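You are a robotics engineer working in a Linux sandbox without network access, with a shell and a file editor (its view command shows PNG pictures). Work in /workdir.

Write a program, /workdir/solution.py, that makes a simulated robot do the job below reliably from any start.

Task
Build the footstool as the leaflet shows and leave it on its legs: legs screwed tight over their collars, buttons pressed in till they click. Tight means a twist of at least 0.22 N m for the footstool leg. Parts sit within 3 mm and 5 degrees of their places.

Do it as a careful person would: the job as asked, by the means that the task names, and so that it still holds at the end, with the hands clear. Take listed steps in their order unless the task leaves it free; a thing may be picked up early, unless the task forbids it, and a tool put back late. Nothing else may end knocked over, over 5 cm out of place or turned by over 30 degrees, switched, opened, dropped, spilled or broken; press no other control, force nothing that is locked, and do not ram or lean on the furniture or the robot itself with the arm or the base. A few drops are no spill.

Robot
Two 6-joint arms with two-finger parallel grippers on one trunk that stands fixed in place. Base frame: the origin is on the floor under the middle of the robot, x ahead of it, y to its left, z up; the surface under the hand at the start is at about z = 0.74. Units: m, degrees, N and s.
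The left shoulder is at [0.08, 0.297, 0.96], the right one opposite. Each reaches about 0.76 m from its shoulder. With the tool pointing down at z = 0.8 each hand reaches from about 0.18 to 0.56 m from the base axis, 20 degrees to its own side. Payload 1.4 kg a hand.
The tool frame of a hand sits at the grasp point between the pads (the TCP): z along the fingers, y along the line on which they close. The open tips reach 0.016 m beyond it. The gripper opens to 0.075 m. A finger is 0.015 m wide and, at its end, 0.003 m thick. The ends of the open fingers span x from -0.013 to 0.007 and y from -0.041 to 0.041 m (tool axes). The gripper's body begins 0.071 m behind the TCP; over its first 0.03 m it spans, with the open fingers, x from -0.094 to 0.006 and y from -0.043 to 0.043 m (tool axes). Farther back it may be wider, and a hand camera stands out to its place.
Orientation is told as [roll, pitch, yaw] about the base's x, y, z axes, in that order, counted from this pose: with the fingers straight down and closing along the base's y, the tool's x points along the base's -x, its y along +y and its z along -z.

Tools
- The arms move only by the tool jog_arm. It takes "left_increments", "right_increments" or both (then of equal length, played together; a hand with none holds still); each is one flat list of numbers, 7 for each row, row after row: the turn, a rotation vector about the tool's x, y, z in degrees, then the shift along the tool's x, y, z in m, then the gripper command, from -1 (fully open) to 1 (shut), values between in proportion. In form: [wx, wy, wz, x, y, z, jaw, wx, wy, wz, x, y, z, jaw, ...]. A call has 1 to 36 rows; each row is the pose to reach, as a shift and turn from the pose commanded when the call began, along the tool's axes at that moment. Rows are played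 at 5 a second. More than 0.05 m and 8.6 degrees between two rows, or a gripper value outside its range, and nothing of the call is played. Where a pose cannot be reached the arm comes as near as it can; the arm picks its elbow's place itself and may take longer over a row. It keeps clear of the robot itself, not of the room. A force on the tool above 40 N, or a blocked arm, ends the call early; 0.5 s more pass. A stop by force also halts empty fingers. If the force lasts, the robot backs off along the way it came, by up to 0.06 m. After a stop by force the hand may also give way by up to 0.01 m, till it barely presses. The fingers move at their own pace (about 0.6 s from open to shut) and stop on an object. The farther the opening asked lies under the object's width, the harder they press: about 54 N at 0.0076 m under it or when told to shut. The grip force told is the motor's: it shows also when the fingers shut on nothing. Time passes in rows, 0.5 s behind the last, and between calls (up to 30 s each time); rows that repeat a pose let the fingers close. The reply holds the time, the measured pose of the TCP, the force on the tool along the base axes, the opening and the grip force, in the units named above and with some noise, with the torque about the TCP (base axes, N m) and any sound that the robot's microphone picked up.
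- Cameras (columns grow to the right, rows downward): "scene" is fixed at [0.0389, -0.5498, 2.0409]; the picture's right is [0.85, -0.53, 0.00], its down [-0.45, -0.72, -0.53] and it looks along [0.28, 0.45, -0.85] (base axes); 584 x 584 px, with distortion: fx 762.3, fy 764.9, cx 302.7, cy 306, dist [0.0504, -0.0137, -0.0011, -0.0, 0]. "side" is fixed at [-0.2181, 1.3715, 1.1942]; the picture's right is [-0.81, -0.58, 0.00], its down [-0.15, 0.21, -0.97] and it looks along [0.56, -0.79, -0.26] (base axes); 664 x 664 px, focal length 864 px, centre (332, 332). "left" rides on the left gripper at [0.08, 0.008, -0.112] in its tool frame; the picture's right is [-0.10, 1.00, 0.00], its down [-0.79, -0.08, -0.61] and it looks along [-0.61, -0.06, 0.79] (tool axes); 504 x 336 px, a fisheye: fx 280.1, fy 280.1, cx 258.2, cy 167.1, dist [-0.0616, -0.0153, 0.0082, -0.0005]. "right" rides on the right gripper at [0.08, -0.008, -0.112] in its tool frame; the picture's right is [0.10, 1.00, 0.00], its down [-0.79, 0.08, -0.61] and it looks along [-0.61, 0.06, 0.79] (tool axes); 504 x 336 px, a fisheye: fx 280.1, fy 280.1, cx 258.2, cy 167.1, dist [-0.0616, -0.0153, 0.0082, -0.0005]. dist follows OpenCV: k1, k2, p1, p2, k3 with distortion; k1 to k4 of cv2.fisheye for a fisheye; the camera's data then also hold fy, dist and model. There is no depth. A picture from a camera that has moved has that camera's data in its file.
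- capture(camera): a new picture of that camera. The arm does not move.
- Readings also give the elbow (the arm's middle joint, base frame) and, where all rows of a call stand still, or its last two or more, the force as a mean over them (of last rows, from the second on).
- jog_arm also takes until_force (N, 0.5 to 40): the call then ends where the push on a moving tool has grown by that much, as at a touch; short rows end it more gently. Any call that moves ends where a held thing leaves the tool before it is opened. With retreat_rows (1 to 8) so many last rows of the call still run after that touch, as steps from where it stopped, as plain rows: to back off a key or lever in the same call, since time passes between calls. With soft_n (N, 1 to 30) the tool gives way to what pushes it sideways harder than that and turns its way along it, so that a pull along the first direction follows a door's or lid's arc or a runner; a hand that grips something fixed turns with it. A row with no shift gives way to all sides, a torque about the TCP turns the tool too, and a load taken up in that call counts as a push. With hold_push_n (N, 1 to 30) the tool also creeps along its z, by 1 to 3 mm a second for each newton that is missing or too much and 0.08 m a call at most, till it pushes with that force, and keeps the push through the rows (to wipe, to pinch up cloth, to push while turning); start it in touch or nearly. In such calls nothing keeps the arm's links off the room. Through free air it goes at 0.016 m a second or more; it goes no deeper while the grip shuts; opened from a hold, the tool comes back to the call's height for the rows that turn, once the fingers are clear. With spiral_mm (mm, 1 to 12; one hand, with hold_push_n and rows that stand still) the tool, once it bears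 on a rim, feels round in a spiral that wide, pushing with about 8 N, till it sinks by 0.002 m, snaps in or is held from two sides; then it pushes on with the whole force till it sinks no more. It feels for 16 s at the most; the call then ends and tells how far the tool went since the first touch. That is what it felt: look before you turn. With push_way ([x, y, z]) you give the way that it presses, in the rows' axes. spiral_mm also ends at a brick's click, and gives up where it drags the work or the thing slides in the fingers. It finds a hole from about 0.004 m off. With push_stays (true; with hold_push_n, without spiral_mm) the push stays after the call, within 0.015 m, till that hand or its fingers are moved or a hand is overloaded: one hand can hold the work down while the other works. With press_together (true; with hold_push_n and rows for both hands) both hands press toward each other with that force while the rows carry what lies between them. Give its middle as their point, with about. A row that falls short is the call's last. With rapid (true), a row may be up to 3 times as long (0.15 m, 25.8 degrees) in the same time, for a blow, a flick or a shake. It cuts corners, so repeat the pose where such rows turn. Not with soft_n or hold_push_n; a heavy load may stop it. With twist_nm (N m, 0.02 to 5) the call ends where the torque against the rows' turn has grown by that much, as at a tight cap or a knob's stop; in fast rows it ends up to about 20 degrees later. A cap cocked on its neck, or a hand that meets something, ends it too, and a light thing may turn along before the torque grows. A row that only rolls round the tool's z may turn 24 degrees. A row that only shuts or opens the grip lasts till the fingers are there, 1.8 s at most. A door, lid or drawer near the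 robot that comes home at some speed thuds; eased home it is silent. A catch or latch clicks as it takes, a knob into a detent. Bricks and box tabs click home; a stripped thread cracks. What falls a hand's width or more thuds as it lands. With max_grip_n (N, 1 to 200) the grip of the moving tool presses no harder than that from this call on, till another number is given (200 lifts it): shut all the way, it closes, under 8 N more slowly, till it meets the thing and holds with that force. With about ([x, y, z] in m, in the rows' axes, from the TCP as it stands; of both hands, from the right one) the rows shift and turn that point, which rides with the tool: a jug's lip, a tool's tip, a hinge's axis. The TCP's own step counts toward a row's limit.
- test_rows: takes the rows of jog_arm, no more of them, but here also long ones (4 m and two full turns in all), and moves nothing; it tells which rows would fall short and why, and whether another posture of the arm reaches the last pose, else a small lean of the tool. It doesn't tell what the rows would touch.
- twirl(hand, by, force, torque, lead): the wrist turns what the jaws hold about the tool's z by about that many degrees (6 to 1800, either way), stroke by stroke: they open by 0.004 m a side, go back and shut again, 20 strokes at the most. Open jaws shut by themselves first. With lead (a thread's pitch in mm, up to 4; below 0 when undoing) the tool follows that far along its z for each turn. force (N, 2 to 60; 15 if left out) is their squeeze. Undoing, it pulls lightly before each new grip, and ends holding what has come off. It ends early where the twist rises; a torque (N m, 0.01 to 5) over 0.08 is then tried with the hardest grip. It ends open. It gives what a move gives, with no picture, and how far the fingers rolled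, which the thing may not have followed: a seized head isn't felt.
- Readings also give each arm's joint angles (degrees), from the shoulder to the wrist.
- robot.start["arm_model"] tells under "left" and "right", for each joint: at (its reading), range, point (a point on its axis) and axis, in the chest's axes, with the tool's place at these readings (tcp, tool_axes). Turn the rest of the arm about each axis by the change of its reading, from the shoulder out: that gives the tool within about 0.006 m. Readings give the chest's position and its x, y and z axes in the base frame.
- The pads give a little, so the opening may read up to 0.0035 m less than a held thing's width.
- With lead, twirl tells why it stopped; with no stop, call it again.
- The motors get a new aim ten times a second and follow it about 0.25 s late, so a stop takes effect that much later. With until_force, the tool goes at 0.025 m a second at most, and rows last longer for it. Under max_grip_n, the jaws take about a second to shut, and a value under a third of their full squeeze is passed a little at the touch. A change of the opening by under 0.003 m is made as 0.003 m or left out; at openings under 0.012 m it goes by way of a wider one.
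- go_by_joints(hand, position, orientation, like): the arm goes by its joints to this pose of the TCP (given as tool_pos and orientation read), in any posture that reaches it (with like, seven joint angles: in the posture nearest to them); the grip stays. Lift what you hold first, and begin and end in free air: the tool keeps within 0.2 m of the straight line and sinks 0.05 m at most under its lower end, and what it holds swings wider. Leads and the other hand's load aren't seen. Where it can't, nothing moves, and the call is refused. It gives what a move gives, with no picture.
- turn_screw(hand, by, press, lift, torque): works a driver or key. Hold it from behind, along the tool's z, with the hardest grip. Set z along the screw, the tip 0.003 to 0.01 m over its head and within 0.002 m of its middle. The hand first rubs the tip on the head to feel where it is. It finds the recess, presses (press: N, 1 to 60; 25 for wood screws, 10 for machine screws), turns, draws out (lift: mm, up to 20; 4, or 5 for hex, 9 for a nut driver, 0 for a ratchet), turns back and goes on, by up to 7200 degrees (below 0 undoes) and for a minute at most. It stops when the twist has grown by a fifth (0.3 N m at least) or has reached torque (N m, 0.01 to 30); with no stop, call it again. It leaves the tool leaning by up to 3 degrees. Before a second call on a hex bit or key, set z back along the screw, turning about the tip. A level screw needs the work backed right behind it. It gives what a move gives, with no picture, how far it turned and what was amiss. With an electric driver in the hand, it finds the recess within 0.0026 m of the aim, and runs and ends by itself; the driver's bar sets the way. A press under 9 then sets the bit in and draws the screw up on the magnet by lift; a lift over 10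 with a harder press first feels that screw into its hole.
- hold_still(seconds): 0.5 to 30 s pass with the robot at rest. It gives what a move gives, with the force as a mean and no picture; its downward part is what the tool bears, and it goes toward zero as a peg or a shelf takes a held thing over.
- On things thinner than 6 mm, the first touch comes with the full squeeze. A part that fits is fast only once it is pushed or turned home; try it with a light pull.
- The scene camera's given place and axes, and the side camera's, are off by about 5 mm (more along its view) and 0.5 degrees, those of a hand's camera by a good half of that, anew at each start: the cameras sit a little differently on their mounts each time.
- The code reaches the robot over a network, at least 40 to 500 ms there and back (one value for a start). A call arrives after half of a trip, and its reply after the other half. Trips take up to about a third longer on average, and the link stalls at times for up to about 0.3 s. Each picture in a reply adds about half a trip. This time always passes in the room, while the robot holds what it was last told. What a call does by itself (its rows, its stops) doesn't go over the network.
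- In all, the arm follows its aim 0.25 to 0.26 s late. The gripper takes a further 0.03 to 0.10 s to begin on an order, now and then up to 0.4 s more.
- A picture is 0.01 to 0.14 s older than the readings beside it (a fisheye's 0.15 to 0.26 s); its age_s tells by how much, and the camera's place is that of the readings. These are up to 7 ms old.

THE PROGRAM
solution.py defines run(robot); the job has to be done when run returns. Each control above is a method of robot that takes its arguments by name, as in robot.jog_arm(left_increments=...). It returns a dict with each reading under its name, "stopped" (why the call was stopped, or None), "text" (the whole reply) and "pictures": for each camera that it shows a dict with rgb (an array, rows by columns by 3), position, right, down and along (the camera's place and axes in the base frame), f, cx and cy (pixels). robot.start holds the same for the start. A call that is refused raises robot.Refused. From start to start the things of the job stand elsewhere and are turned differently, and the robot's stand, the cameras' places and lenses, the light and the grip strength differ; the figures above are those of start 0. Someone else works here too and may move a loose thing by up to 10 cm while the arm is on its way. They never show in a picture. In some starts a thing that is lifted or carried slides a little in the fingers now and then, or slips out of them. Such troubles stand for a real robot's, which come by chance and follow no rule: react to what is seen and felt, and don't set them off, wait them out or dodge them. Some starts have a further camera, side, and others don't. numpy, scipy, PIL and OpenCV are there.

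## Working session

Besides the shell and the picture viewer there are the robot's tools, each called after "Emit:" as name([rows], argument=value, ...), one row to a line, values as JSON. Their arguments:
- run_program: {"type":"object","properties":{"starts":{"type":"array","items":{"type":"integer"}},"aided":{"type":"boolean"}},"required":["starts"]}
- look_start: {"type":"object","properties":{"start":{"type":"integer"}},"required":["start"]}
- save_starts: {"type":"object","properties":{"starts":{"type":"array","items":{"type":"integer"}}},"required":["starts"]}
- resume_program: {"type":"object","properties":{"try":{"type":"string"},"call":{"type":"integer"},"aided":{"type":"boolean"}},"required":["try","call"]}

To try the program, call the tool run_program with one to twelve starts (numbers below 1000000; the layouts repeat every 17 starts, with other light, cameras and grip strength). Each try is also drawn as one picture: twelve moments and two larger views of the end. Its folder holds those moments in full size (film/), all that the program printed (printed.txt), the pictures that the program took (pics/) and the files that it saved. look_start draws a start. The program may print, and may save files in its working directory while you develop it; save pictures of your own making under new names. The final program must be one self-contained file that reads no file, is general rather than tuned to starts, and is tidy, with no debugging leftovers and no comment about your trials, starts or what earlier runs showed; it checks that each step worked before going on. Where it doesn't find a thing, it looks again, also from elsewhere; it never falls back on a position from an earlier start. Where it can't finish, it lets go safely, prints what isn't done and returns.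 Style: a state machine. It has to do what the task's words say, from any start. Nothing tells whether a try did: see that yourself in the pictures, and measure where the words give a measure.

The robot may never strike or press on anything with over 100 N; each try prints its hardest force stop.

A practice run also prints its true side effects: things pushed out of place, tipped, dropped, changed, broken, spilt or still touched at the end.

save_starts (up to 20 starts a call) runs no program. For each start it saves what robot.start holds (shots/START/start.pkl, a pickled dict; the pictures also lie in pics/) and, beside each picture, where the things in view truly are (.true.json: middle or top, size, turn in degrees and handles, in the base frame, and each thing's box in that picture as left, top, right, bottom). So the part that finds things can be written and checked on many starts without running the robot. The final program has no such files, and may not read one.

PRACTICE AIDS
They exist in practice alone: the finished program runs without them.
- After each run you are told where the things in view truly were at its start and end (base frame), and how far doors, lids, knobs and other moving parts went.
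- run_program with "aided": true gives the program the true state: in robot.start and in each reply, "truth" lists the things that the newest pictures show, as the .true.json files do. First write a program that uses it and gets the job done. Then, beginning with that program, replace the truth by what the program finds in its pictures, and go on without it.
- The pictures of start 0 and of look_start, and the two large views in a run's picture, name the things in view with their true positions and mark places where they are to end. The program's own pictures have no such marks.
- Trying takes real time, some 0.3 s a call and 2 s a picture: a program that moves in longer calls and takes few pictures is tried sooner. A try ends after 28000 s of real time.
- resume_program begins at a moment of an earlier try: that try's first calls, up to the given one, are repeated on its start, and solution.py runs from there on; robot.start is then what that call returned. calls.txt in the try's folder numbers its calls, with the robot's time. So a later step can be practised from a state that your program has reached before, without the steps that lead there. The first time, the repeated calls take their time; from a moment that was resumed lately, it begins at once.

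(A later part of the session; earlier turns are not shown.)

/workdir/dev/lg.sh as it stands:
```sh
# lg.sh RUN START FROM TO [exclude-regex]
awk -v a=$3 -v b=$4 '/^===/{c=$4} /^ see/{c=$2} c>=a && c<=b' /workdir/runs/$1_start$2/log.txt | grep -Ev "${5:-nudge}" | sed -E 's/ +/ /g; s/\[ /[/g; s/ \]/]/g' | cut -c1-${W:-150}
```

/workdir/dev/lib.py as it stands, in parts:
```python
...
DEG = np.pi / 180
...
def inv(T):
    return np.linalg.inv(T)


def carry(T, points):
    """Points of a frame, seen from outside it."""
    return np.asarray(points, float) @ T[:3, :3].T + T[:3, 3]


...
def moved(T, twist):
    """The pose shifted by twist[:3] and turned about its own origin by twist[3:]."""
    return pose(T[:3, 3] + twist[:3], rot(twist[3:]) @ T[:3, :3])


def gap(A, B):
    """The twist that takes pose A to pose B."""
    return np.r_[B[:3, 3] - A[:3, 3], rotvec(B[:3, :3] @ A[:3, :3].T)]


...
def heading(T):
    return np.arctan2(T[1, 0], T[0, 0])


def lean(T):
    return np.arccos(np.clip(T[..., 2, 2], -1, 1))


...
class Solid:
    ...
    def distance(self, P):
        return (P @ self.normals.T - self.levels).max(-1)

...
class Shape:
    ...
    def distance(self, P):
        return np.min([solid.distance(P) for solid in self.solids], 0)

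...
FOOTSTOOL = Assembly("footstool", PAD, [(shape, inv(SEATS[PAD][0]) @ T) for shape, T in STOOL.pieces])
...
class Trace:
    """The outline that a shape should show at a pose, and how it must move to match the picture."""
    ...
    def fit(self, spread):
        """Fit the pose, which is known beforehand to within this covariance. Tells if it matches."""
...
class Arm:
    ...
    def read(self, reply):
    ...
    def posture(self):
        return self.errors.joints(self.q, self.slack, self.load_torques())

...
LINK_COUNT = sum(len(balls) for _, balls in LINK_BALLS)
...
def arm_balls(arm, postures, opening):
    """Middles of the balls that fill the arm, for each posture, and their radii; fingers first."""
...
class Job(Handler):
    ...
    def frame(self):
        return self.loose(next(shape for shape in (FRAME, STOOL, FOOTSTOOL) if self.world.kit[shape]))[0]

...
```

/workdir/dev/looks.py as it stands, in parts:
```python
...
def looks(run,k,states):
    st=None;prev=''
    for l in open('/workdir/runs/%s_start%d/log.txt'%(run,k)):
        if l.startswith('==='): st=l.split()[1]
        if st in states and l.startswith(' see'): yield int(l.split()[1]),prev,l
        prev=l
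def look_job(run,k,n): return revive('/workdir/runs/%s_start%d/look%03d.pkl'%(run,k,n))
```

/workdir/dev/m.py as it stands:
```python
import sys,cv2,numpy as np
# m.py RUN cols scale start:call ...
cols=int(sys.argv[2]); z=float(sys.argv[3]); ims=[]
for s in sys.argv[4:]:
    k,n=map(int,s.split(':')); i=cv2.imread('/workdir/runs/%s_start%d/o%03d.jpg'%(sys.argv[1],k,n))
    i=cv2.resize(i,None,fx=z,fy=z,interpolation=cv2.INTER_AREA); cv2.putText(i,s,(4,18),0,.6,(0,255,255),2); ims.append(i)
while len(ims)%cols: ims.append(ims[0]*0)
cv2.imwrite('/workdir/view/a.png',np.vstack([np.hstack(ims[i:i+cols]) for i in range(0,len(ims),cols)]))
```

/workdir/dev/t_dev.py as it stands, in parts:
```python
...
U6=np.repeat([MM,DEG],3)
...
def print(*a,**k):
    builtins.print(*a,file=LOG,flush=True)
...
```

```bash
cd /workdir/dev; cat src/35_search.py; sed -n 1,155p src/10_view.py
```

```text
# ---------------------------------------------------------------- finding things

CELL = 0.003
CHART = grid(0.08 + CELL * np.arange(312), -0.75 + CELL * np.arange(600), [TABLE]).reshape(312, 600, 3)
ASKEW = np.r_[[4 * MM] * 3, [12 * DEG] * 3]


class Lie:
    """A way for a part to lie on the table or on another, with the levels at which its cross-sections are looked for."""

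    def __init__(self, shape, tilt, height, levels, headings=(0,), spread=RESTING, axis=1, on=None):
        self.shape, self.tilt, self.levels, self.spread = shape, tilt, levels, spread
        self.on = on or (COLLAR if shape is BUTTON else None)
        self.poses = pose(height * Z, rz(np.array(headings) * DEG) @ turn(axis, tilt * DEG))

    def stencil(self, T, level):
        """Weights that are high where a colour fills the cross-section and not what surrounds it."""
        half = int((self.shape.radius + 0.012) / CELL)
        steps = CELL * np.arange(-half, half + 1)
        inside = self.shape.distance(carry(inv(T), grid(steps, steps, [level]))) < -0.5 * MM
        inside = np.uint8(inside.reshape(len(steps), -1))
        around = cv2.dilate(inside, disc(9)) - cv2.dilate(inside, disc(3))
        return np.float32(inside / inside.sum() - around / around.sum())


HALF_TURN, FULL_TURN = np.arange(0, 180, 5), np.arange(0, 360, 8)
TOPPLED = Lie(BUTTON, 45, 0.0135, [0.0135], np.arange(0, 360, 45), RESTING * [1, 1, 3, 12, 12, 6])
UPTURNED = Lie(BUTTON, 180, 0.004, [0.004], spread=RESTING * [1, 1, 3, 30, 30, 1])
FALLEN = Lie(LEG, 93.3, 0.0162, [0.016], FULL_TURN, RESTING * [1, 1, 2, 4, 4, 2])
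LIES = (Lie(FRAME, 180, FRAME_HALF, [0.02], HALF_TURN),
        Lie(STOOL, 0, 0.1505, [0.158], HALF_TURN),
        Lie(STOOL, 180, FRAME_HALF, [0.02, 0.1], HALF_TURN),
        Lie(STOOL, 86.1, 0.1006, [0.02, 0.1, 0.175], FULL_TURN, axis=0),
        Lie(STOOL, 86.1, 0.1405, [0.02, 0.14, 0.255], FULL_TURN),
        Lie(FOOTSTOOL, 0, 0.1855, [0.2], HALF_TURN),
        Lie(PAD, 0, 0.0325, [0.045], HALF_TURN),
        Lie(RACK, 0, 0.009, [0.014], HALF_TURN),
        Lie(SLAT, 0, 0.0055, [0.008], HALF_TURN),
        Lie(LEG, 0, 0.065, [0.012, 0.06, 0.12]),
        FALLEN,
        Lie(COLLAR, 0, 0.004, [0.006]),
        Lie(BUTTON, 0, 0.018, [0.018]),
        Lie(BUTTON, 0, 0.026, [0.026]),
        TOPPLED,
        Lie(BUTTON, 90, 0.013, [0.013], np.arange(0, 360, 30), RESTING * [1, 1, 3, 12, 12, 5]),
        UPTURNED,
        Lie(BUTTON, 0, 0.024, [0.024], spread=ASKEW))
# After a fall a part may also lie on another or lean against it.
ODD_LIES = (Lie(SLAT, 0, 0.0605, [0.063], HALF_TURN, RESTING * [1, 1, 8, 12, 12, 1], on=PAD),
            Lie(PAD, 0, 0.192, [0.205], HALF_TURN, ASKEW * [1, 1, 1, 0.3, 0.3, 0.3], on=STOOL),
            Lie(SLAT, 0, 0.168, [0.17], HALF_TURN, ASKEW / 2),
            *(Lie(SLAT, tilt, height, [height], FULL_TURN, ASKEW, axis=0) for tilt, height in ((12, 0.022), (30, 0.045))),
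            *(Lie(LEG, tilt, height, [height], FULL_TURN, ASKEW)
              for tilt, height in ((77, 0.034), (110, 0.034), (93.3, 0.04), (60, 0.05), (127, 0.049))),
            Lie(COLLAR, 0, 0.029, [0.031], spread=ASKEW, on=FRAME),
            Lie(COLLAR, 0, 0.018, [0.02], spread=ASKEW, on=RACK),
            Lie(BUTTON, 45, 0.0315, [0.0315], np.arange(0, 360, 45), ASKEW, on=RACK))


def prism(outline, low, high, up=Z):
    """A body that rises from the convex hull of points on the table."""
    corners = cv2.convexHull(np.float32(outline[:, :2]))
    corners = np.pad(cv2.approxPolyDP(corners, 0.004, True)[:, 0], ((0, 0), (0, 1)))
    normals, corners = cross(np.roll(corners, -1, 0) - corners, up), corners + low * Z
    return Solid(np.vstack([corners, corners + (high - low) * up]), np.vstack([normals, Z, -Z]))


def obstacle(solid):
    return Shape("obstacle", None, [solid], [np.zeros((0, 10))]), np.eye(4)


class Search:
    """Finds things by laying pictures over one another, as if seen from above."""

    def __init__(self, world, views, lies=LIES):
        self.world, self.views, self.lies = world, views, lies

    def spread_out(self, level):
        """For each view, the pixels of the chart's cells at a level, and how well it sees them."""
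        coarse = cv2.resize(CHART, None, fx=0.25, fy=0.25) + level * Z
        for view in self.views:
            data = np.dstack([view.project(coarse), norm(coarse - view.pose[:3, 3])])
            data = cv2.resize(np.float32(data), None, fx=4, fy=4)
            pixels, distance = data[..., :2], data[..., 2]
            yield view, pixels, view.free(pixels) * (distance < 0.65) * (0.3 / distance) ** 2

    def covered(self, view, but):
        """The pixels that known parts account for."""
        mask = np.zeros_like(view.gripper)
        for part in set(self.world.parts) - set(but):
            for solid in part.shape.solids:
                corners = carry(part.pose, solid.corners)
                pixels = view.project((corners + corners[:, None]).reshape(-1, 3) / 2 if len(corners) < 9 else corners)
                if view.inside(pixels, -80).any():
                    cv2.fillConvexPoly(mask, cv2.convexHull(np.int32(pixels.round())), 1)
        return cv2.dilate(mask, disc(5))

    def layer(self, colour, level, covered):
        total, weights = 0.02, 0.1
        for view, pixels, weight in self.spread_out(level):
            weight = weight * (sample(covered[view], pixels, cv2.INTER_NEAREST) == 0)
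            total = total + weight * (view.shows("warm", pixels) + view.shows(colour, pixels)) / 2
            weights = weights + weight
        return np.float32(total / weights)

    def bare_table(self):
        votes = sum((weight > 0) * view.shows("table", pixels) for view, pixels, weight in self.spread_out(0))
        bare = cv2.morphologyEx(np.uint8(votes > 0.9), cv2.MORPH_OPEN, disc(5))
        _, labels, stats, _ = cv2.connectedComponentsWithStats(bare)
        return bare, labels == 1 + stats[1:, cv2.CC_STAT_AREA].argmax()

    def find_table(self):
        self.world.table = prism(CHART[self.bare_table()[1]], 0, 2)

    def find_fixtures(self):
        """What else covers a good piece of the table is the leaflet, which leans back. It is kept clear of."""
        cells = CHART.reshape(-1, 3)
        unknown = (self.bare_table()[0].ravel() == 0) & (self.world.table.distance(cells) < 0)
        for shape, T in self.world.bodies():
            unknown[unknown] = shape.distance(carry(inv(T), cells[unknown])) > 0.02
        unknown = cv2.morphologyEx(np.uint8(unknown.reshape(CHART.shape[:2])), cv2.MORPH_OPEN, np.ones((19, 19)))
        count, labels = cv2.connectedComponents(unknown)
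        for label in range(1, count):
            solid = prism(CHART[labels == label], TABLE, TABLE + 0.3, Z + 0.3 * X)
            if all(solid.distance(part.place) > 0 for part in self.world.parts):
                self.world.fixtures.append(obstacle(solid))

    def confirm(self, shape, T, spread):
        """Fit a part that is thought to lie here to the views that show it best. Gives its match and pose."""
        others = self.world.bodies()
        ranks = []
        for view in self.views:
            distance = norm(T[:3, 3] - view.pose[:3, 3])
            if distance < 0.6 + shape.radius and view.inside(view.project(T[:3, 3]), -1000 * shape.radius):
                share = Trace(view, shape, T, others).share
                ranks += [(share / distance, view)] * int(share > 0.3)
        P, own, matches = np.diag(spread ** 2), np.diag(np.repeat([1.0 * MM, 0.3 * DEG], 3) ** 2), []
        for _, view in sorted(ranks, key=lambda rank: -rank[0])[:4]:
            trace = Trace(view, shape, T, others)
            if trace.fit(P + own):
                H = trace.rows
                S = H @ (P + own) @ H.T + np.eye(6)
                gain = np.linalg.solve(S, H @ P).T
                T, P = moved(T, gain @ trace.misfit), P - gain @ H @ P
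                trace.match -= 0.005 * trace.misfit @ np.linalg.solve(S, trace.misfit)
            matches.append(trace.match)
        return (sum(matches) + 0.15) / (len(matches) + 0.3) * (len(matches) > 1 or spread[2] < MM), T

    def is_free(self, shape, T, overlap=np.inf):
        """Whether a part could be here: on the table, and not within something else."""
        bodies = self.world.bodies() + self.world.fixtures
        return self.world.table.distance(T[:3, 3]) < 0 and all(
            other.distance(carry(inv(at), T[:3, 3])) > (7 * MM if other is shape else -MM)
            and other.distance(carry(inv(at) @ T, shape.solids[0].corners)).min() > -overlap for other, at in bodies)

    def spots(self, lie):
        """The poses in which a part may lie this way, by the colours alone, a few for each spot."""
        shape, covered = lie.shape, {view: self.covered(view, self.world.of(lie.on)) for view in self.views}
        layers = [self.layer(shape.colour, level, covered) for level in lie.levels]
        merit, which = np.zeros(CHART.shape[:2]), np.zeros(CHART.shape[:2], int)
        for i, T in enumerate([pose(lie.poses[0, :3, 3])] if shape is BUTTON else lie.poses):
            fill = np.mean([cv2.filter2D(layer, -1, lie.stencil(T, level))
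                            for layer, level in zip(layers, lie.levels)], 0)
            merit, which = np.maximum(merit, fill), np.where(fill > merit, i, which)
        for _ in range(self.world.missing(shape) + 8):
            cell = np.unravel_index(merit.argmax(), merit.shape)
            if merit[cell] > 0.22:
                yield shifted(lie.poses if shape is BUTTON else lie.poses[[which[cell]]], CHART[cell])
            cv2.circle(merit, (int(cell[1]), int(cell[0])), int(min(0.03, shape.radius) / CELL), 0, -1)

    def find(self, *shapes, least):
        """Enter the parts of these shapes that are missing from the world and show in the views."""
        found, fits = [], []

        def take(match, lie, T):
            if match > least and self.world.missing(lie.shape) and self.is_free(lie.shape, T, 2.5 * MM + lie.spread[2]):
                print("  find", lie.shape.name, "tilt %d" % (lean(T) / DEG), T[:3, 3] / MM, "match %.2f" % match)  # DEV
                found.append(self.world.add(lie.shape, T, lie.spread))

        for shape in shapes:
            for lie in (lie for lie in self.lies if lie.shape is shape and self.world.missing(shape)):
                for guesses in self.spots(lie):
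                    if self.world.missing(shape) and self.is_free(shape, guesses[0]):
                        match, T = max((self.confirm(shape, T, lie.spread) for T in guesses), key=lambda fit: fit[0])
                        fits.append((match - 0.04 * (lie.spread is not RESTING), lie, T))
                        if fits[-1][0] > 0.85:
                            take(*fits.pop())
        for fit in sorted(fits, key=lambda fit: -fit[0]):
            take(*fit)
        return found

    def find_all(self, least=0.68):
        return [part for shapes in ((FRAME, STOOL, FOOTSTOOL, PAD, RACK), (LEG, SLAT), (BUTTON, COLLAR),
                                   (LEG, COLLAR, BUTTON))
                for part in self.find(*shapes, least=least)]


# ---------------------------------------------------------------- pictures

class View:
    """A picture of a hand's fisheye camera, with the posture in which it was taken."""

    def __init__(self, picture, arm):
        self.rgb = np.asarray(picture["rgb"])[..., :3].astype(np.uint8)
        self.focal = np.array([picture["f"], picture.get("fy", picture["f"])], float)
        self.centre = np.array([picture["cx"], picture["cy"]], float)
        self.bulge = np.r_[np.array(picture["dist"], float)[3::-1], 1.0]
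        self.arm, self.seen, self.missed = arm, {}, set()
        self.posture = (arm.q.copy(), arm.slack.copy(), arm.load_torques())
        self.opening = arm.opening
        self.smooth = cv2.GaussianBlur(np.float32(self.rgb), (0, 0), 0.7)
        self.locate()
        self.mask_gripper(3 if arm.errors.values[Errors.MOUNT].any() else 12)
        level = np.log(self.smooth + 4)
        grey = level[cv2.erode(self.gripper, disc(25)) > 0]
        grey = grey[grey[:, 1] >= np.median(grey[:, 1])]
        arm.greys.append(np.median(grey - grey[:, 1:2], 0))
        self.colours = colour_maps(level, np.median(arm.greys[-12:], 0))

    def locate(self):
        self.pose, self.effects = self.arm.errors.camera(*self.posture)
        self.palm = carry(self.pose @ inv(self.arm.errors.drawn_mount), 0.07 * Z)  # What is near it lies in shadow.

    def mask_gripper(self, margin):
        mask = np.zeros(self.rgb.shape[:2], np.uint8)
        to_camera = inv(self.arm.errors.mount())
        for finger, corners in GRIPPER_PATCHES:
            points = on_gripper(self.arm.side, self.opening, finger, corners, 0.008, closed=True)
            cv2.fillPoly(mask, [np.round(self.lens(carry(to_camera, points))).astype(np.int32)], 1)
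        self.gripper = cv2.dilate(mask, disc(2 * margin + 1))

    def shows(self, colour, pixels):
        return sample(self.colours[colour], pixels) / np.float32(255)

    def free(self, pixels, margin=3):
        """Whether these pixels are in the picture and not behind the gripper."""
        return self.inside(pixels, margin) & (sample(self.gripper, pixels, cv2.INTER_NEAREST) == 0)

    def lens(self, P):
        """Pixels of points given in the camera's frame."""
        r = np.hypot(P[..., 0], P[..., 1]) + 1e-12
        angle = np.minimum(np.arctan2(r, P[..., 2]), 1.5)
        scale = angle * np.polyval(self.bulge, angle ** 2) / r
        return P[..., :2] * scale[..., None] * self.focal + self.centre

    def project(self, P):
        return self.lens((np.asarray(P) - self.pose[:3, 3]) @ self.pose[:3, :3])

    def slopes(self, P, origin):
        """Pixels of points, and how they move under a twist of the points about an origin."""
        U = self.project(P[:, None] + 1e-6 * np.eye(4, 3, -1))
        G = (U[:, 1:] - U[:, :1]).transpose(0, 2, 1) / 1e-6
        return U[:, 0], np.concatenate([G, cross((P - origin)[:, None], G)], -1)

    def rays(self, pixels):
        d = (np.asarray(pixels, float) - self.centre) / self.focal
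        r = norm(d) + 1e-12
        angle = r
        for _ in range(8):
            angle = r / np.polyval(self.bulge, angle ** 2)
        rays = np.concatenate([d * (np.sin(angle) / r)[..., None], np.cos(angle)[..., None]], -1)
        return rays @ self.pose[:3, :3].T

    def on_level(self, pixels, z):
        rays = self.rays(pixels)
        reach = (z - self.pose[2, 3]) / np.minimum(rays[..., 2], -1e-3)
        return self.pose[:3, 3] + rays * reach[..., None]

    def inside(self, pixels, margin=3):
        rows, columns = self.rgb.shape[:2]
        u, v = pixels[..., 0], pixels[..., 1]
        return ((u > margin) & (u < columns - 1 - margin) & (v > margin) & (v < rows - 1 - margin)
                & (norm((pixels - self.centre) / self.focal) < 0.93 - margin / self.focal[0]))


def sample(image, pixels, method=cv2.INTER_LINEAR):
    shape = pixels.shape[:-1]
    if not pixels.size:
        return np.zeros(shape + image.shape[2:], image.dtype)
    where = pixels.reshape(-1, shape[-1] if shape else 1, 2).astype(np.float32)
    return cv2.remap(image, where, None, method, borderMode=cv2.BORDER_REPLICATE).reshape(shape + image.shape[2:])


def ramp(value, zero, one):
    return np.clip((value - zero) / (one - zero), 0, 1)


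def colour_maps(level, grey):
    """How much each pixel looks like each of the parts' materials, from 0 to 255."""
    r, g, b = (level - grey).transpose(2, 0, 1)
    green = 2 * g - r - b
    warm = np.maximum(ramp(r - b, -0.03, 0.2) * ramp(r - g, -0.2, -0.1), ramp(level[..., 0], 5.28, 5.4))
    maps = {"warm": warm,
            "table": (1 - warm) * ramp(b - r, 0.08, 0.2) * ramp(b - g, 0, 0.08),
            "walnut": warm * ramp(green, 0.04, -0.02),
            "wood": warm * ramp(green, -0.06, 0.02) * ramp(green, 0.42, 0.3),
            "brass": warm * ramp(green, 0.15, 0.28) * ramp(green, 0.75, 0.6),
            "yellow": warm * ramp(green, 0.35, 0.6)}
    return {name: np.uint8(255 * share) for name, share in maps.items()}


def disc(size):
    return cv2.getStructuringElement(cv2.MORPH_ELLIPSE, (size, size))


def patches(mask, least, most):
    """The connected patches of a mask that keep off its rim: window, own mask, area."""
    count, labels, stats, _ = cv2.connectedComponentsWithStats(mask.astype(np.uint8))
    for i in range(1, count):
        x, y, w, h, area = stats[i]
        if (least <= area <= most and x >= 4 and y >= 4
                and x + w <= mask.shape[1] - 4 and y + h <= mask.shape[0] - 4):
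            window = np.s_[y - 4:y + h + 4, x - 4:x + w + 4]
            yield window, (labels[window] == i).astype(np.uint8), area


def centroid(window, weights):
    v, u = np.mgrid[window]
    return np.array([np.sum(weights * u), np.sum(weights * v)]) / weights.sum()


def dark_dots(rgb):
    """Middles of small dark spots in warm-coloured surfaces: the holes of the parts."""
    rgb = np.float32(rgb)
    red = cv2.GaussianBlur(rgb[..., 0], (0, 0), 0.5)
    depth = 1 - (red + 4) / (cv2.morphologyEx(red, cv2.MORPH_CLOSE, disc(17)) + 4)
    found = []
    for window, own, area in patches(depth > 0.3, 4, 260):
        h, w = np.array(own.shape) - 8
        if max(w, h) > 3 * min(w, h) or area < 0.5 * w * h or depth[window][own > 0].max() < 0.42:
            continue
        near = cv2.dilate(own, np.ones((3, 3)))
        ring = cv2.dilate(own, disc(7)) > near
        r, _, b = rgb[window][ring].T
        if np.percentile((r - b) / (r + b + 8), 10) > 0.03 and np.mean(depth[window][ring] > 0.3) < 0.05:
            found.append(centroid(window, np.clip(depth[window] - 0.15, 0, 0.5) * near))
    return np.array(found).reshape(-1, 2)


def yellow_ovals(rgb):
    """Middles of whole yellow ovals: the heads of the buttons."""
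    r, g, b = rgb.transpose(2, 0, 1)
    mask = ((g - b - 0.5 * np.abs(r - g)) / (g + 10) > 0.3) & (g > 40)
    found = []
    for window, own, _ in patches(mask, 60, 3000):
        outline = max(cv2.findContours(own, cv2.RETR_EXTERNAL, cv2.CHAIN_APPROX_NONE)[0], key=len)
        width, length = cv2.fitEllipse(outline)[1]
        if abs(cv2.contourArea(outline) / (np.pi * width * length / 4 + 1e-9) - 1) < 0.04:
            found.append(centroid(window, own))
    return np.array(found).reshape(-1, 2)
```

```bash
cd /workdir/dev; echo "## 22"; bash lg.sh 030 22 977 1030 | uniq | head -50; echo "## 24"; W=200 bash lg.sh 030 24 1022 1135 | uniq | head -90
```

```text
## 22
 see 977 r [0.2 -0.1 -0.04] 
pad [3.87 -0.18 25.16 -1.58 2.21 -0.74] [-2. 2. -2.6] true [4. 0. 65.] yaw -1 tilt 3
pad [3.19 -1.18 13.26 0.92 3.44 -0.91] [-0.4 4.4 1.9] true [3. -1. 54.] yaw -1 tilt 4
pad [0.42 -2.56 4.62 -1.38 1.78 0.41] [0. 2. -5.4] true [1. 0. 44.] yaw 1 tilt 2
 see 984 l [-0.17 0.07 -0.88] pad:1.00/2
pad [-1.82 1.21 3.18 -0.51 0.07 0.17] [0.6 -2. 0.4] true [0. 1. 42.] yaw 0 tilt 1
 see 985 r [0.27 0. 0.25] 
pad [-0.01 -0.5 1.71 -0.92 0.57 -0.12] [0.6 -2. 0.4] true [0. 1. 42.] yaw 0 tilt 1
 see 990 r [-0.03 0.16 0.01] !sto:0.38/-1
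 see 993 l [-0.3 -1.23 -0.79] pad:1.00/37
pad [-2.02 -5.63 -1.58 -0.29 0.59 -2.94] [-2.6 2.8 -2.5] true [0. 0. 39.] yaw 0 tilt 0
pad: the dowels of the pad at [0.465, 0.052, 0.924] do not go in
=== pad call 994 t 1886 cpu 88
drag pad at [0.465, 0.052, 0.924] left cost 3.0 pitch 25 [0.06 0.03 0.]
 see 996 l [0.1 0.1 0.06] 
 see 1003 l [-0.22 -0.05 -0.09] !sto:0.15/-1 !rac:0.19/-1
fetch pad at [0.531, 0.098, 0.925] left cost 9.9 pitch 71 False
 see 1006 l [0.26 0.23 0.3] !pad:0.41/-1
lost sight of the pad at [0.531, 0.098, 0.925]
pad: the pad at [0.531, 0.098, 0.925] is not where it should be
=== pad call 1007 t 1916 cpu 90
 see 1009 l [-0.21 -0.16 -0.27] !sto:0.30/-1 !rac:0.02/-1 !sla:0.11/-1 !sla:0.17/-1 !but:0.23/-1 !but:0.25/-1
 see 1011 l [-0.16 0.13 -0.17] !sto:0.36/-1 !sla:0.00/-1 !sla:0.11/-1
 find pad tilt 0 [464.66 52.18 925.21] match 0.88
drag pad at [0.465, 0.052, 0.925] left cost 1.6 pitch 25 [-0.04 0.02 0.]
 see 1013 l [0.11 -0.06 0.17] 
 see 1022 l [0.03 -0.01 0.04] !pad:0.45/-1
lost sight of the pad at [0.426, 0.075, 0.926]
pad: the pad at [0.426, 0.075, 0.926] is not where it should be
=== pad call 1023 t 1950 cpu 97
 see 1025 l [-0.09 -0.37 0.19] !sto:0.22/-1 !sla:0.00/-1 !sla:0.18/-1
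 see 1027 l [-1.02 -0.3 -0.11] !sto:0.20/-1 !sla:0.05/-1 !sla:0.32/-1
 find pad tilt 0 [464.21 53.84 925.1] match 0.88
drag pad at [0.464, 0.054, 0.925] left cost 1.6 pitch 25 [-0.04 0.02 0.]
 see 1029 l [1.18 0.86 0.05] 
## 24
 see 1022 r [0.02 0.06 0.06] 
pad [-0.46 -0.21 -1.62 -0.09 0.17 -0.4] [1.1 0.1 -2.] true [0. 1. 39.] yaw 0 tilt 0
=== buttons call 1023 t 1826 cpu 147
fetch button at [0.591, -0.012, 0.757] left cost 3.5 pitch 40 False
 see 1027 l [0.47 0.42 0.78] 
grasp miss [-0.41 0.35 1.66]
 see 1032 l [-0.01 -0.25 0.12] 
grip 0.0244 25.6
lifted [2.78 -2.05 32.65 -0.32 -0.42 -0.02] [0.3 0.9 -1.] 0.0241 0.0241
 see 1036 l [-0.2 -0. -0.49] but:0.92/2
seen [2.45 -1.88 32.05 -2.71 -2.82 -0.1]
 see 1038 l [0.84 -0.18 1.61] foo:0.75/54 but:0.96/3
 see 1043 l [-0.41 -0.02 -0.91] !foo:0.53/-1 but:1.00/1
 see 1044 l [-0.01 -0. -0.02] !foo:0.85/128 but:0.92/1
buttons: the button at [0.606, 0.314, 0.963] or its place is not seen as expected
=== buttons call 1045 t 1863 cpu 149
 see 1049 l [-0.35 -0.18 -0.33] !foo:0.52/-1 but:0.96/2
put down [-0.63 0.23 -1.41 0.18 0.2 -0.17] [1.2 0.2 3.]
 see 1055 l [-0.24 -0.32 0.11] 
released [-0.49 0.55 -0.1 -0.03 -0.01 2.82] TRUE [-110. 173. -198.] tilt 47
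fetch button at [0.526, -0.044, 0.757] left cost 4.6 pitch 44 False
 see 1060 l [0.98 0.61 0.62] 
grasp miss [-1. 1.36 -0.53]
 see 1063 l [-0.55 -0.19 -0.39] 
grip 0.0246 25.9
lifted [-3.35 2.41 27.89 0.48 0.59 0.01] [-0.9 0.5 -2.1] 0.0241 0.0241
 see 1068 l [-0.03 -0.1 -0.05] but:0.88/6
seen [-3.78 2.32 27.75 -2.39 -3.5 -0.1]
buttons: the left arm cannot reach its goal
=== buttons call 1069 t 1896 cpu 150
 see 1073 l [0.66 0.44 0.47] foo:0.79/39 !but:0.53/-1 but:0.88/7
put down [4.32 -1.13 0.29 -0.54 -0.65 0.47] [0.8 0.1 3.2]
 see 1079 l [-0.03 0.09 0.09] !but:0.50/-1
released [-1.22 0.76 -0.04 0.09 -1.26 5.17] 
fetch button at [0.267, -0.018, 0.757] left cost 4.8 pitch 44 False
 see 1081 l [-0.7 1.13 -1.33] 
grasp miss [0.33 0.16 0.11]
 see 1086 l [-0.53 -0.87 0.56] !but:0.55/-1
grip 0.0244 21.2
lifted [0.62 -0.08 37.56 -0.56 -0.51 -0.08] [-0.2 0.8 -2.] 0.0241 0.0241
 see 1094 l [0.12 -0.1 0.14] but:0.96/2
seen [0.4 -0.06 38.05 -3.56 -1.79 -0.01]
 see 1096 l [0.77 -0.38 3.07] foo:1.00/49 but:0.92/2
 eased
 see 1101 l [-0.68 0.01 -2.36] !foo:0.73/124 but:0.75/3
slid 0.75 0.75 [2.98 -0.18 2.44 -0.88 -4.19 -0.22] 0.0241
 see 1102 l [-0. 0. -0.01] !foo:0.73/123 but:0.75/2
slid 0.75 0.75 [3.07 0.04 2.46 -0.6 -4.3 -0.47] 0.0241
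buttons: the button at [0.614, 0.313, 0.963] or its place is not seen as expected
=== buttons call 1103 t 1942 cpu 152
 eased
STOP ['time: 1947.8', "left joints allow a turn about the tool's z of: [100.0, -140.0]", 'the left forearm leant on something, up to 10 N', 'stops so far: 1', 'stopped in row 16 (left hand): the arm w
recover: the left arm was stopped: stopped in row 16 (left hand): the arm was blocked; the commanded pose is now the measured one
 see 1111 l [-0.13 -0.02 -0.14] !foo:0.47/-1 but:0.96/5
put down [0.48 11.48 1.77 1.43 -1.02 0.9] [-1.2 0.5 8.4]
 see 1118 l [0.2 0.21 0.06] !foo:0.46/-1
released [-1.63 -5.19 -0.1 0.42 1.18 -19.51] 
fetch button at [0.409, 0.511, 0.753] left cost 5.4 pitch 40 False
 see 1123 l [-1.26 0.15 -0.19] !foo:0.46/-1
grasp miss [-5.2 -1.7 -0.85]
 see 1131 l [0.4 0.19 0.05] 
grip 0.0 41.1
buttons: the fingers missed the button at [0.408, 0.511, 0.753]
```

```bash
cd /workdir/dev; python m.py 030 3 0.5 24:1022 24:1038 24:1044 24:1096 24:1101 24:1111 22:985 22:990 22:993; grep -E "leant|STOP" ../runs/030_start24/log.txt | cut -c1-420 | head -4
```

```text
STOP ['time: 631.8', "left joints allow a turn about the tool's z of: [190.0, -50.0]", 'stopped in row 6 (left hand): the torque grew by the amount asked; the commanded pose is now the measured one'] [-24.72  45.92 -29.48 -20.28  14.58  64.99] [-21.91  47.14 -30.3  -20.59 -18.   -59.79] [-2.6  0.5 -0.1]
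STOP ['time: 658.7', "left joints allow a turn about the tool's z of: [200.0, -40.0]", 'stopped in row 5 (left hand): the torque grew by the amount asked; the commanded pose is now the measured one'] [-25.03  46.86 -29.92 -18.69  14.82  71.5 ] [-22.01  46.93 -28.94 -21.98 -18.42 -60.84] [-3.3  1.1 -3.3]
STOP ['time: 838.9', "left joints allow a turn about the tool's z of: [200.0, -30.0]", 'stopped in row 4 (left hand): the torque grew by the amount asked; the commanded pose is now the measured one'] [  3.96  45.2  -28.3  -17.19  15.52  76.58] [  6.75  44.19 -25.22 -23.15 -17.97 -59.17] [-3.1  0.5 -0.1]
STOP ['time: 1004.0', "left joints allow a turn about the tool's z of: [180.0, -60.0]", 'stopped in row 12 (left hand): the torque grew by the amount asked; the commanded pose is now the measured one'] [-32.99  10.8   23.58 -40.72  12.11  53.78] [-29.77  10.8   23.71 -43.65 -14.57 -37.73] [ 0.1  1.  -0.3]
```

View /workdir/view/a.png

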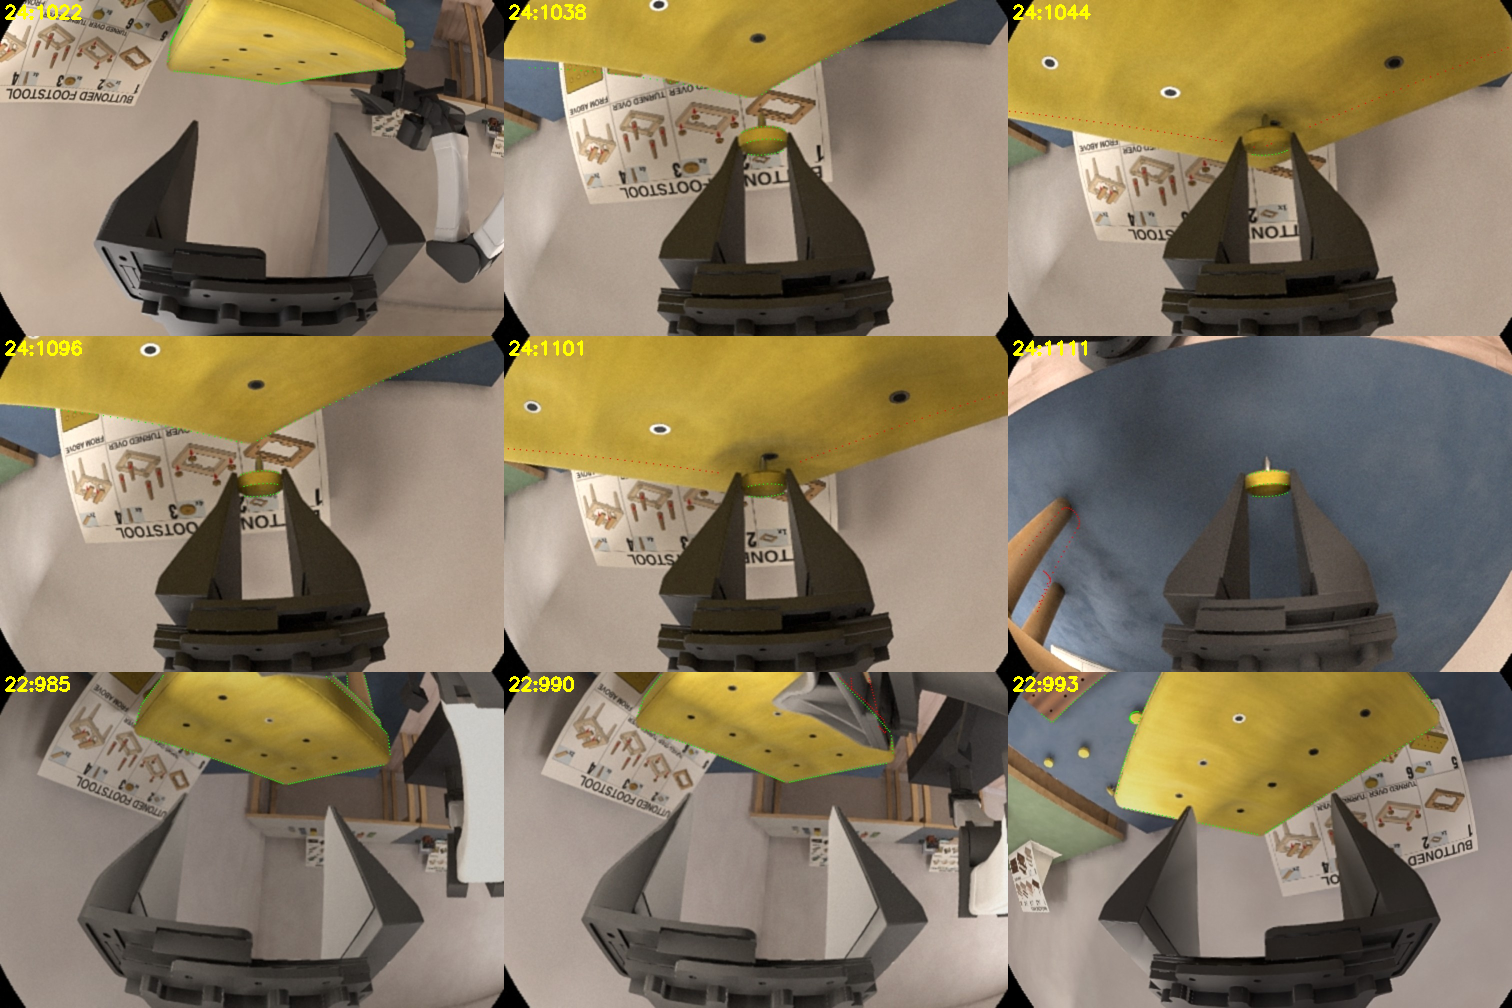

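```bash
cd /workdir/dev; grep -h "leant" ../runs/030_start*/log.txt | sed -E "s/.*('the [a-z]+ [a-z ]*leant[^']*').*/\1/" | sort | uniq -c; grep -E "leant" ../runs/030_start24/log.txt | cut -c1-520 | head -2; cat looks.py | head -40
cat > /tmp/a.py <<'E'
exec(open('/workdir/dev/looks.py').read())
for n in (1022,1036,1038,1043,1049,1096,1101,1111):
    j=look_job('030',24,n); a=j.arms[0]; w=j.world; st=j.frame
    m,r=arm_balls(a,a.posture[None],a.opening)
    d=st.shape.distance(carry(inv(st.pose),m[0]))-r
    print(n,np.round(a.posture/DEG),np.round(st.place,3),round(heading(st.pose)/DEG),'lean %.1f'%(lean(st.pose)/DEG),'links',np.round(d[-LINK_COUNT:]*1000),'hand',np.round(d[46:-LINK_COUNT].min()*1000), a.force)
E
python /tmp/a.py
```

```text
      1 'the left forearm leant on something, up to 10 N'
STOP ['time: 1947.8', "left joints allow a turn about the tool's z of: [100.0, -140.0]", 'the left forearm leant on something, up to 10 N', 'stops so far: 1', 'stopped in row 16 (left hand): the arm was blocked; the commanded pose is now the measured one'] [ 27.65  37.47   8.71 -32.79   0.38 -21.  ] [ 25.93  41.89  10.6  -36.57   3.67 -25.56] [-1.7  0.   0.4]
exec(open('/workdir/dev/jobs.py').read())
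def looks(run,k,states):
    st=None;prev=''
    for l in open('/workdir/runs/%s_start%d/log.txt'%(run,k)):
        if l.startswith('==='): st=l.split()[1]
        if st in states and l.startswith(' see'): yield int(l.split()[1]),prev,l
        prev=l
def look_job(run,k,n): return revive('/workdir/runs/%s_start%d/look%03d.pkl'%(run,k,n))
1022 [ 47.  13.   4. -76.  11.   5.] [0.52 0.29 0.89] -143 lean 0.2 links [479. 465. 447. 430. 399. 357. 330. 317. 305. 293. 289. 319.] hand 178.0 [-2.7 -3.1 -1.3]
1036 [-70.  -9.  20. -20.   1.   1.] [0.52 0.28 0.93] 38 lean 0.2 links [508. 506. 505. 501. 522. 542. 565. 596. 628. 659. 684. 684.] hand 568.0 [ 1.7 -2.9  1.8]
1038 [-70.  -9.  20. -20.   1.   1.] [0.52 0.28 0.93] 38 lean 0.2 links [508. 506. 505. 501. 522. 542. 565. 596. 628. 659. 684. 684.] hand 568.0 [ 1.7 -2.9  1.8]
1043 [-70.  -9.  20. -20.   1.   1.] [0.5  0.29 0.92] 38 lean 4.0 links [507. 509. 511. 513. 536. 556. 577. 590. 617. 644. 688. 669.] hand 571.0 [ 1.7 -2.9  1.8]
1049 [-70.  -9.  20. -20.   1.   1.] [0.5  0.29 0.92] 38 lean 4.0 links [507. 509. 511. 513. 536. 556. 577. 590. 617. 644. 688. 669.] hand 571.0 [ 1.7 -2.9  1.8]
1096 [-70.  -9.  20. -20.   1.   1.] [0.52 0.29 0.92] 37 lean 2.7 links [518. 519. 520. 520. 542. 562. 582. 604. 631. 658. 695. 683.] hand 580.0 [ 1.7 -2.9  1.8]
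1101 [-70.  -9.  20. -20.   1.   1.] [0.51 0.29 0.92] 37 lean 3.3 links [505. 507. 508. 512. 534. 554. 579. 605. 632. 658. 697. 683.] hand 566.0 [ 1.7 -2.9  1.8]
1111 [-70.  -9.  20. -20.   1.   1.] [0.51 0.29 0.92] 37 lean 3.3 links [505. 507. 508. 512. 534. 554. 579. 605. 632. 658. 697. 683.] hand 566.0 [ 1.7 -2.9  1.8]
```

```bash
cd /workdir/dev; sed -i 's/a=j.arms\[0\]/a=j.arms[1]/' /tmp/a.py; python /tmp/a.py; sed -n '/^def chain/,/^def inverse/p' src/00_head.py; grep -n "JOINT_LOW\|^ROOT\|^OFFSETS\|^LINK" src/00_head.py | head; python - <<'E'
import cv2,glob
f=sorted(glob.glob('/workdir/runs/030_start24/film/*')); print([x.split('/')[-1] for x in f])
E
```

```text
1022 [  45.   29.   45. -140.  -76.   69.] [0.52 0.29 0.89] -143 lean 0.2 links [221. 199. 217. 274. 280. 237. 194. 175. 179. 185. 203. 202.] hand 129.0 [ 1.1  0.1 -2. ]
1036 [-29.  66. -37. -69.  -0.  -1.] [0.52 0.28 0.93] 38 lean 0.2 links [160. 117. 116. 120. 146. 120.  95.  69.  43.  40. 103.  82.] hand 45.0 [ 0.3  0.9 -1. ]
1038 [  2.  51. -58. -31.  -5.  -8.] [0.52 0.28 0.93] 38 lean 0.2 links [164. 129. 125. 132. 202. 208. 214. 220. 226. 232. 214. 240.] hand 79.0 [ 0.6 -0.7  1.5]
1043 [  3.  49. -49. -34.  -5.  -8.] [0.5  0.29 0.92] 38 lean 4.0 links [159. 130. 121. 124. 194. 197. 200. 203. 207. 210. 193. 218.] hand 57.0 [-8.2 -0.8  2. ]
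1049 [ 26.  61. -31. -23.   5. -26.] [0.5  0.29 0.92] 38 lean 4.0 links [162. 121. 122. 140. 174. 154. 133. 113.  93.  73.  29.  51.] hand 35.0 [0.5 1.4 1.2]
1096 [  2.  51. -55. -33.  -6.  -8.] [0.52 0.29 0.92] 37 lean 2.7 links [173. 141. 130. 124. 194. 200. 206. 212. 217. 223. 209. 233.] hand 69.0 [-2.6 -0.7  0.5]
1101 [  3.  44. -38. -44.  -7.  -8.] [0.51 0.29 0.92] 37 lean 3.3 links [165. 138. 144. 148. 215. 213. 211. 209. 206. 204. 192. 216.] hand 50.0 [-1.8 -1.1  8.7]
1111 [ 27.  40.   8. -40.   5. -25.] [0.51 0.29 0.92] 37 lean 3.3 links [180. 163. 179. 204. 226. 199. 173. 146. 120.  93.  58.  72.] hand 55.0 [-3.1 -0.2  1.3]
def chain(side, q):
    """Hand pose, and each joint's place, axis and link rotation, for one posture or many."""
    q = np.asarray(q, float)
    p = np.broadcast_to(ROOT[side], q.shape[:-1] + (3,))
    R = np.eye(3)
    places, axes, links = [], [], []
    for j, axis in enumerate(JOINT_AXES):
        R = R @ turn(axis, q[..., j])
        places.append(p)
        axes.append(R[..., axis])
        links.append(R)
        p = p + R @ LINKS[j]
    return pose(p, R), np.stack(places, -2), np.stack(axes, -2), np.stack(links, -3)


def forward(side, q):
    return chain(side, q)[0]


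def jacobian(side, q, point=None):
    T, places, axes, _ = chain(side, q)
    point = T[:3, 3] if point is None else point
    return np.vstack([cross(axes, point - places).T, axes.T])


def inverse(side, T):
131:ROOT = {name: np.array([0.06, 0.3 * sign, 0.96]) for name, sign in SIDE.items()}
132:LINKS = np.array([[0.02, 0, 0], [0, 0, 0.264], [0.245, 0, 0.06], [0, 0, -0.074],
135:JOINT_LOW = np.array([-140, -80, -66, -172, -83, -113]) * DEG
187:    return np.nan_to_num(np.minimum((q - JOINT_LOW) * [1, 1, 0.4, 1, 1, 1], JOINT_HIGH - q).min(-1), nan=-1.0)
['00_0s.png', '01_52s.png', '02_117s.png', '03_195s.png', '04_311s.png', '05_485s.png', '06_747s.png', '07_926s.png', '08_1143s.png', '09_1433s.png', '10_1765s.png', '11_2091s.png']
```

```bash
cd /workdir/dev; ls ../runs/030_start24 | grep -v "^o\|^look\|^state" ; ls ../runs/030_start24/pics | tail -3; sed -n 1018,1040p ../runs/030_start24/calls.txt | cut -c1-200
cat > /tmp/a.py <<'E'
exec(open('/workdir/dev/looks.py').read())
j0=look_job('030',24,1027); T0=j0.frame.pose
ims=[]
for n in (1027,1032,1036,1038,1043,1049,1073,1096,1101):
    j=look_job('030',24,n); v=j.view; st=j.frame
    best=None
    for k in range(30):
        T=moved(T0,np.random.normal(0,1,6)*[.008,.008,.003,.02,.02,.04]*(k>0))
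        t=Trace(v,FOOTSTOOL,T,[])
        if t.contour.sum()<8: continue
        t.fit(np.diag(np.r_[.006,.006,.004,.04,.04,.05]**2))
        sc=t.match+0.3*np.mean(np.abs(getattr(t,'left',[9]))<.7)
        if best is None or sc>best[0]: best=(sc,gap(T0,moved(t.start,t.twist))/U6,len(t.holes),t.contour.sum())
    print(n,best)
E
python /tmp/a.py; python m.py 030 3 0.5 24:1027 24:1032 24:1036 24:1049 24:1055 24:1073
```

```text
calls.txt
film
film.png
log.txt
pics
printed.txt
solution.py
965_left.png
996_left.json
996_left.png
1018 1818.7 s capture
1019 1820.4 s jog_arm
1020 1823.1 s jog_arm
1021 1824.9 s jog_arm
1022 1825.0 s capture
1023 1826.1 s hold_still
1024 1832.0 s jog_arm
1025 1838.9 s jog_arm
1026 1839.9 s jog_arm
1027 1840.0 s capture
1028 1841.6 s jog_arm
1029 1842.8 s jog_arm
1030 1843.9 s jog_arm
1031 1845.3 s jog_arm
1032 1845.3 s capture
1033 1847.2 s jog_arm
1034 1848.0 s jog_arm
1035 1849.7 s jog_arm
1036 1849.8 s capture
1037 1855.2 s jog_arm
1038 1855.3 s capture
1039 1858.0 s jog_arm
1040 1859.2 s jog_arm
1027 None
1032 None
1036 None
1038 (np.float64(1.3), array([-7.09,  3.7 , -9.77, -0.24,  2.74, -0.75]), 1, np.int64(69))
1043 (np.float64(1.3), array([ 3.71,  4.61,  1.63,  0.03, -0.12, -0.76]), 3, np.int64(70))
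1049 (np.float64(1.3), array([ 0.74,  2.31,  0.03,  0.22, -0.15, -0.39]), 0, np.int64(50))
1073 (np.float64(1.2955882352941177), array([-0.96,  2.43,  1.86,  0.19, -0.02, -0.5 ]), 0, np.int64(68))
1096 (np.float64(1.2956521739130435), array([-7.92,  3.74, -9.93, -0.36,  3.16, -0.45]), 2, np.int64(69))
1101 (np.float64(1.291044776119403), array([ 2.07,  4.66,  1.26,  0.05, -0.23, -0.35]), 2, np.int64(67))
```

```bash
cd /workdir/dev; ls ../runs/030_start24/pics | grep json | tr '\n' ' ' | cut -c1-900; echo; cat ../runs/030_start24/pics/996_left.json; echo; for k in 17 18 19 21 22 24 25 31 23 26 27 29; do awk -v k=$k '/capture/{s+=$2-t;n++} {t=$2} END{printf "%d:%.2f ", k, s/n}' ../runs/030_start$k/calls.txt; done; echo; grep -n "capture" fake.py | head; sed -n '/^def inverse/,/^def joint_room/p' src/00_head.py; sed -n 128,138p src/00_head.py
```

```text
000_left.json 000_right.json 000_scene.json 000_side.json 007_right.json 010_right.json 012_right.json 015_right.json 017_right.json 020_right.json 022_right.json 025_right.json 029_left.json 032_left.json 034_left.json 037_left.json 039_left.json 042_left.json 044_left.json 047_left.json 052_left.json 056_left.json 061_left.json 063_left.json 070_left.json 076_right.json 079_right.json 084_right.json 087_right.json 093_right.json 099_right.json 1002_left.json 1004_left.json 1009_left.json 1011_left.json 1014_left.json 1025_left.json 1028_left.json 102_right.json 1035_left.json 1037_left.json 1040_left.json 1052_left.json 1056_left.json 1065_left.json 1069_left.json 1070_right.json 1074_left.json 1075_right.json 107_right.json 1081_left.json 1082_right.json 1086_right.json 1091_left.json 1096_left.json 1100_left.json 1102_left.json 1108_left.json 1109_left.json 1114_left.json 111_right.j

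{"position": [0.26, 0.2746, 0.8331], "right": [0.8924, 0.4501, -0.0319], "down": [0.1734, -0.2766, 0.9452], "along": [0.4166, -0.849, -0.3249], "f": 280.1, "cx": 258.2, "cy": 167.1, "fy": 280.1, "dist": [-0.0616, -0.0153, 0.0082, -0.0005], "model": "fisheye", "age_s": 0.257}
17:0.17 18:0.33 19:0.06 21:0.08 22:0.15 24:0.05 25:0.05 31:0.27 23:0.35 26:0.06 27:0.41 29:0.08 
def inverse(side, T):
    """Elbow-up joint angles for one hand pose or many; NaN where it is too far."""
    R = T[..., :3, :3]
    w = T[..., :3, 3] - R @ LINKS[5] - ROOT[side]
    swing = np.arctan2(w[..., 1], w[..., 0])
    M = rz(-swing) @ R
    pitch = np.arctan2(M[..., 0, 2], M[..., 2, 2])
    out = np.hypot(w[..., 0], w[..., 1]) - LINKS[0, 0] - LINKS[3, 2] * np.sin(pitch)
    up = w[..., 2] - LINKS[3, 2] * np.cos(pitch)
    upper, fore = norm(LINKS[1]), norm(LINKS[2])
    k = (out ** 2 + up ** 2 - upper ** 2 - fore ** 2) / (2 * upper * fore)
    bend = np.arccos(np.where(np.abs(k) <= 1, k, np.nan))
    shoulder = np.arctan2(out, up) - np.arctan2(fore * np.sin(bend), upper + fore * k)
    elbow = bend - np.arctan2(LINKS[2, 0], LINKS[2, 2])
    return np.stack([swing, shoulder, elbow, pitch - shoulder - elbow,
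                     np.arcsin(np.clip(-M[..., 1, 2], -1, 1)),
                     np.arctan2(M[..., 1, 0], M[..., 1, 1])], -1)


def joint_room(q):
# ---------------------------------------------------------------- the arms as drawn

SIDE = {"left": 1.0, "right": -1.0}
ROOT = {name: np.array([0.06, 0.3 * sign, 0.96]) for name, sign in SIDE.items()}
LINKS = np.array([[0.02, 0, 0], [0, 0, 0.264], [0.245, 0, 0.06], [0, 0, -0.074],
                  [0, 0, 0], [-0.044, 0, -0.1663]])
JOINT_AXES = (2, 1, 1, 1, 0, 2)
JOINT_LOW = np.array([-140, -80, -66, -172, -83, -113]) * DEG
JOINT_HIGH = np.array([140, 113, 78, -5, 83, 113]) * DEG
TOOL_AXES = np.array([-1.0, 1.0, -1.0])
```

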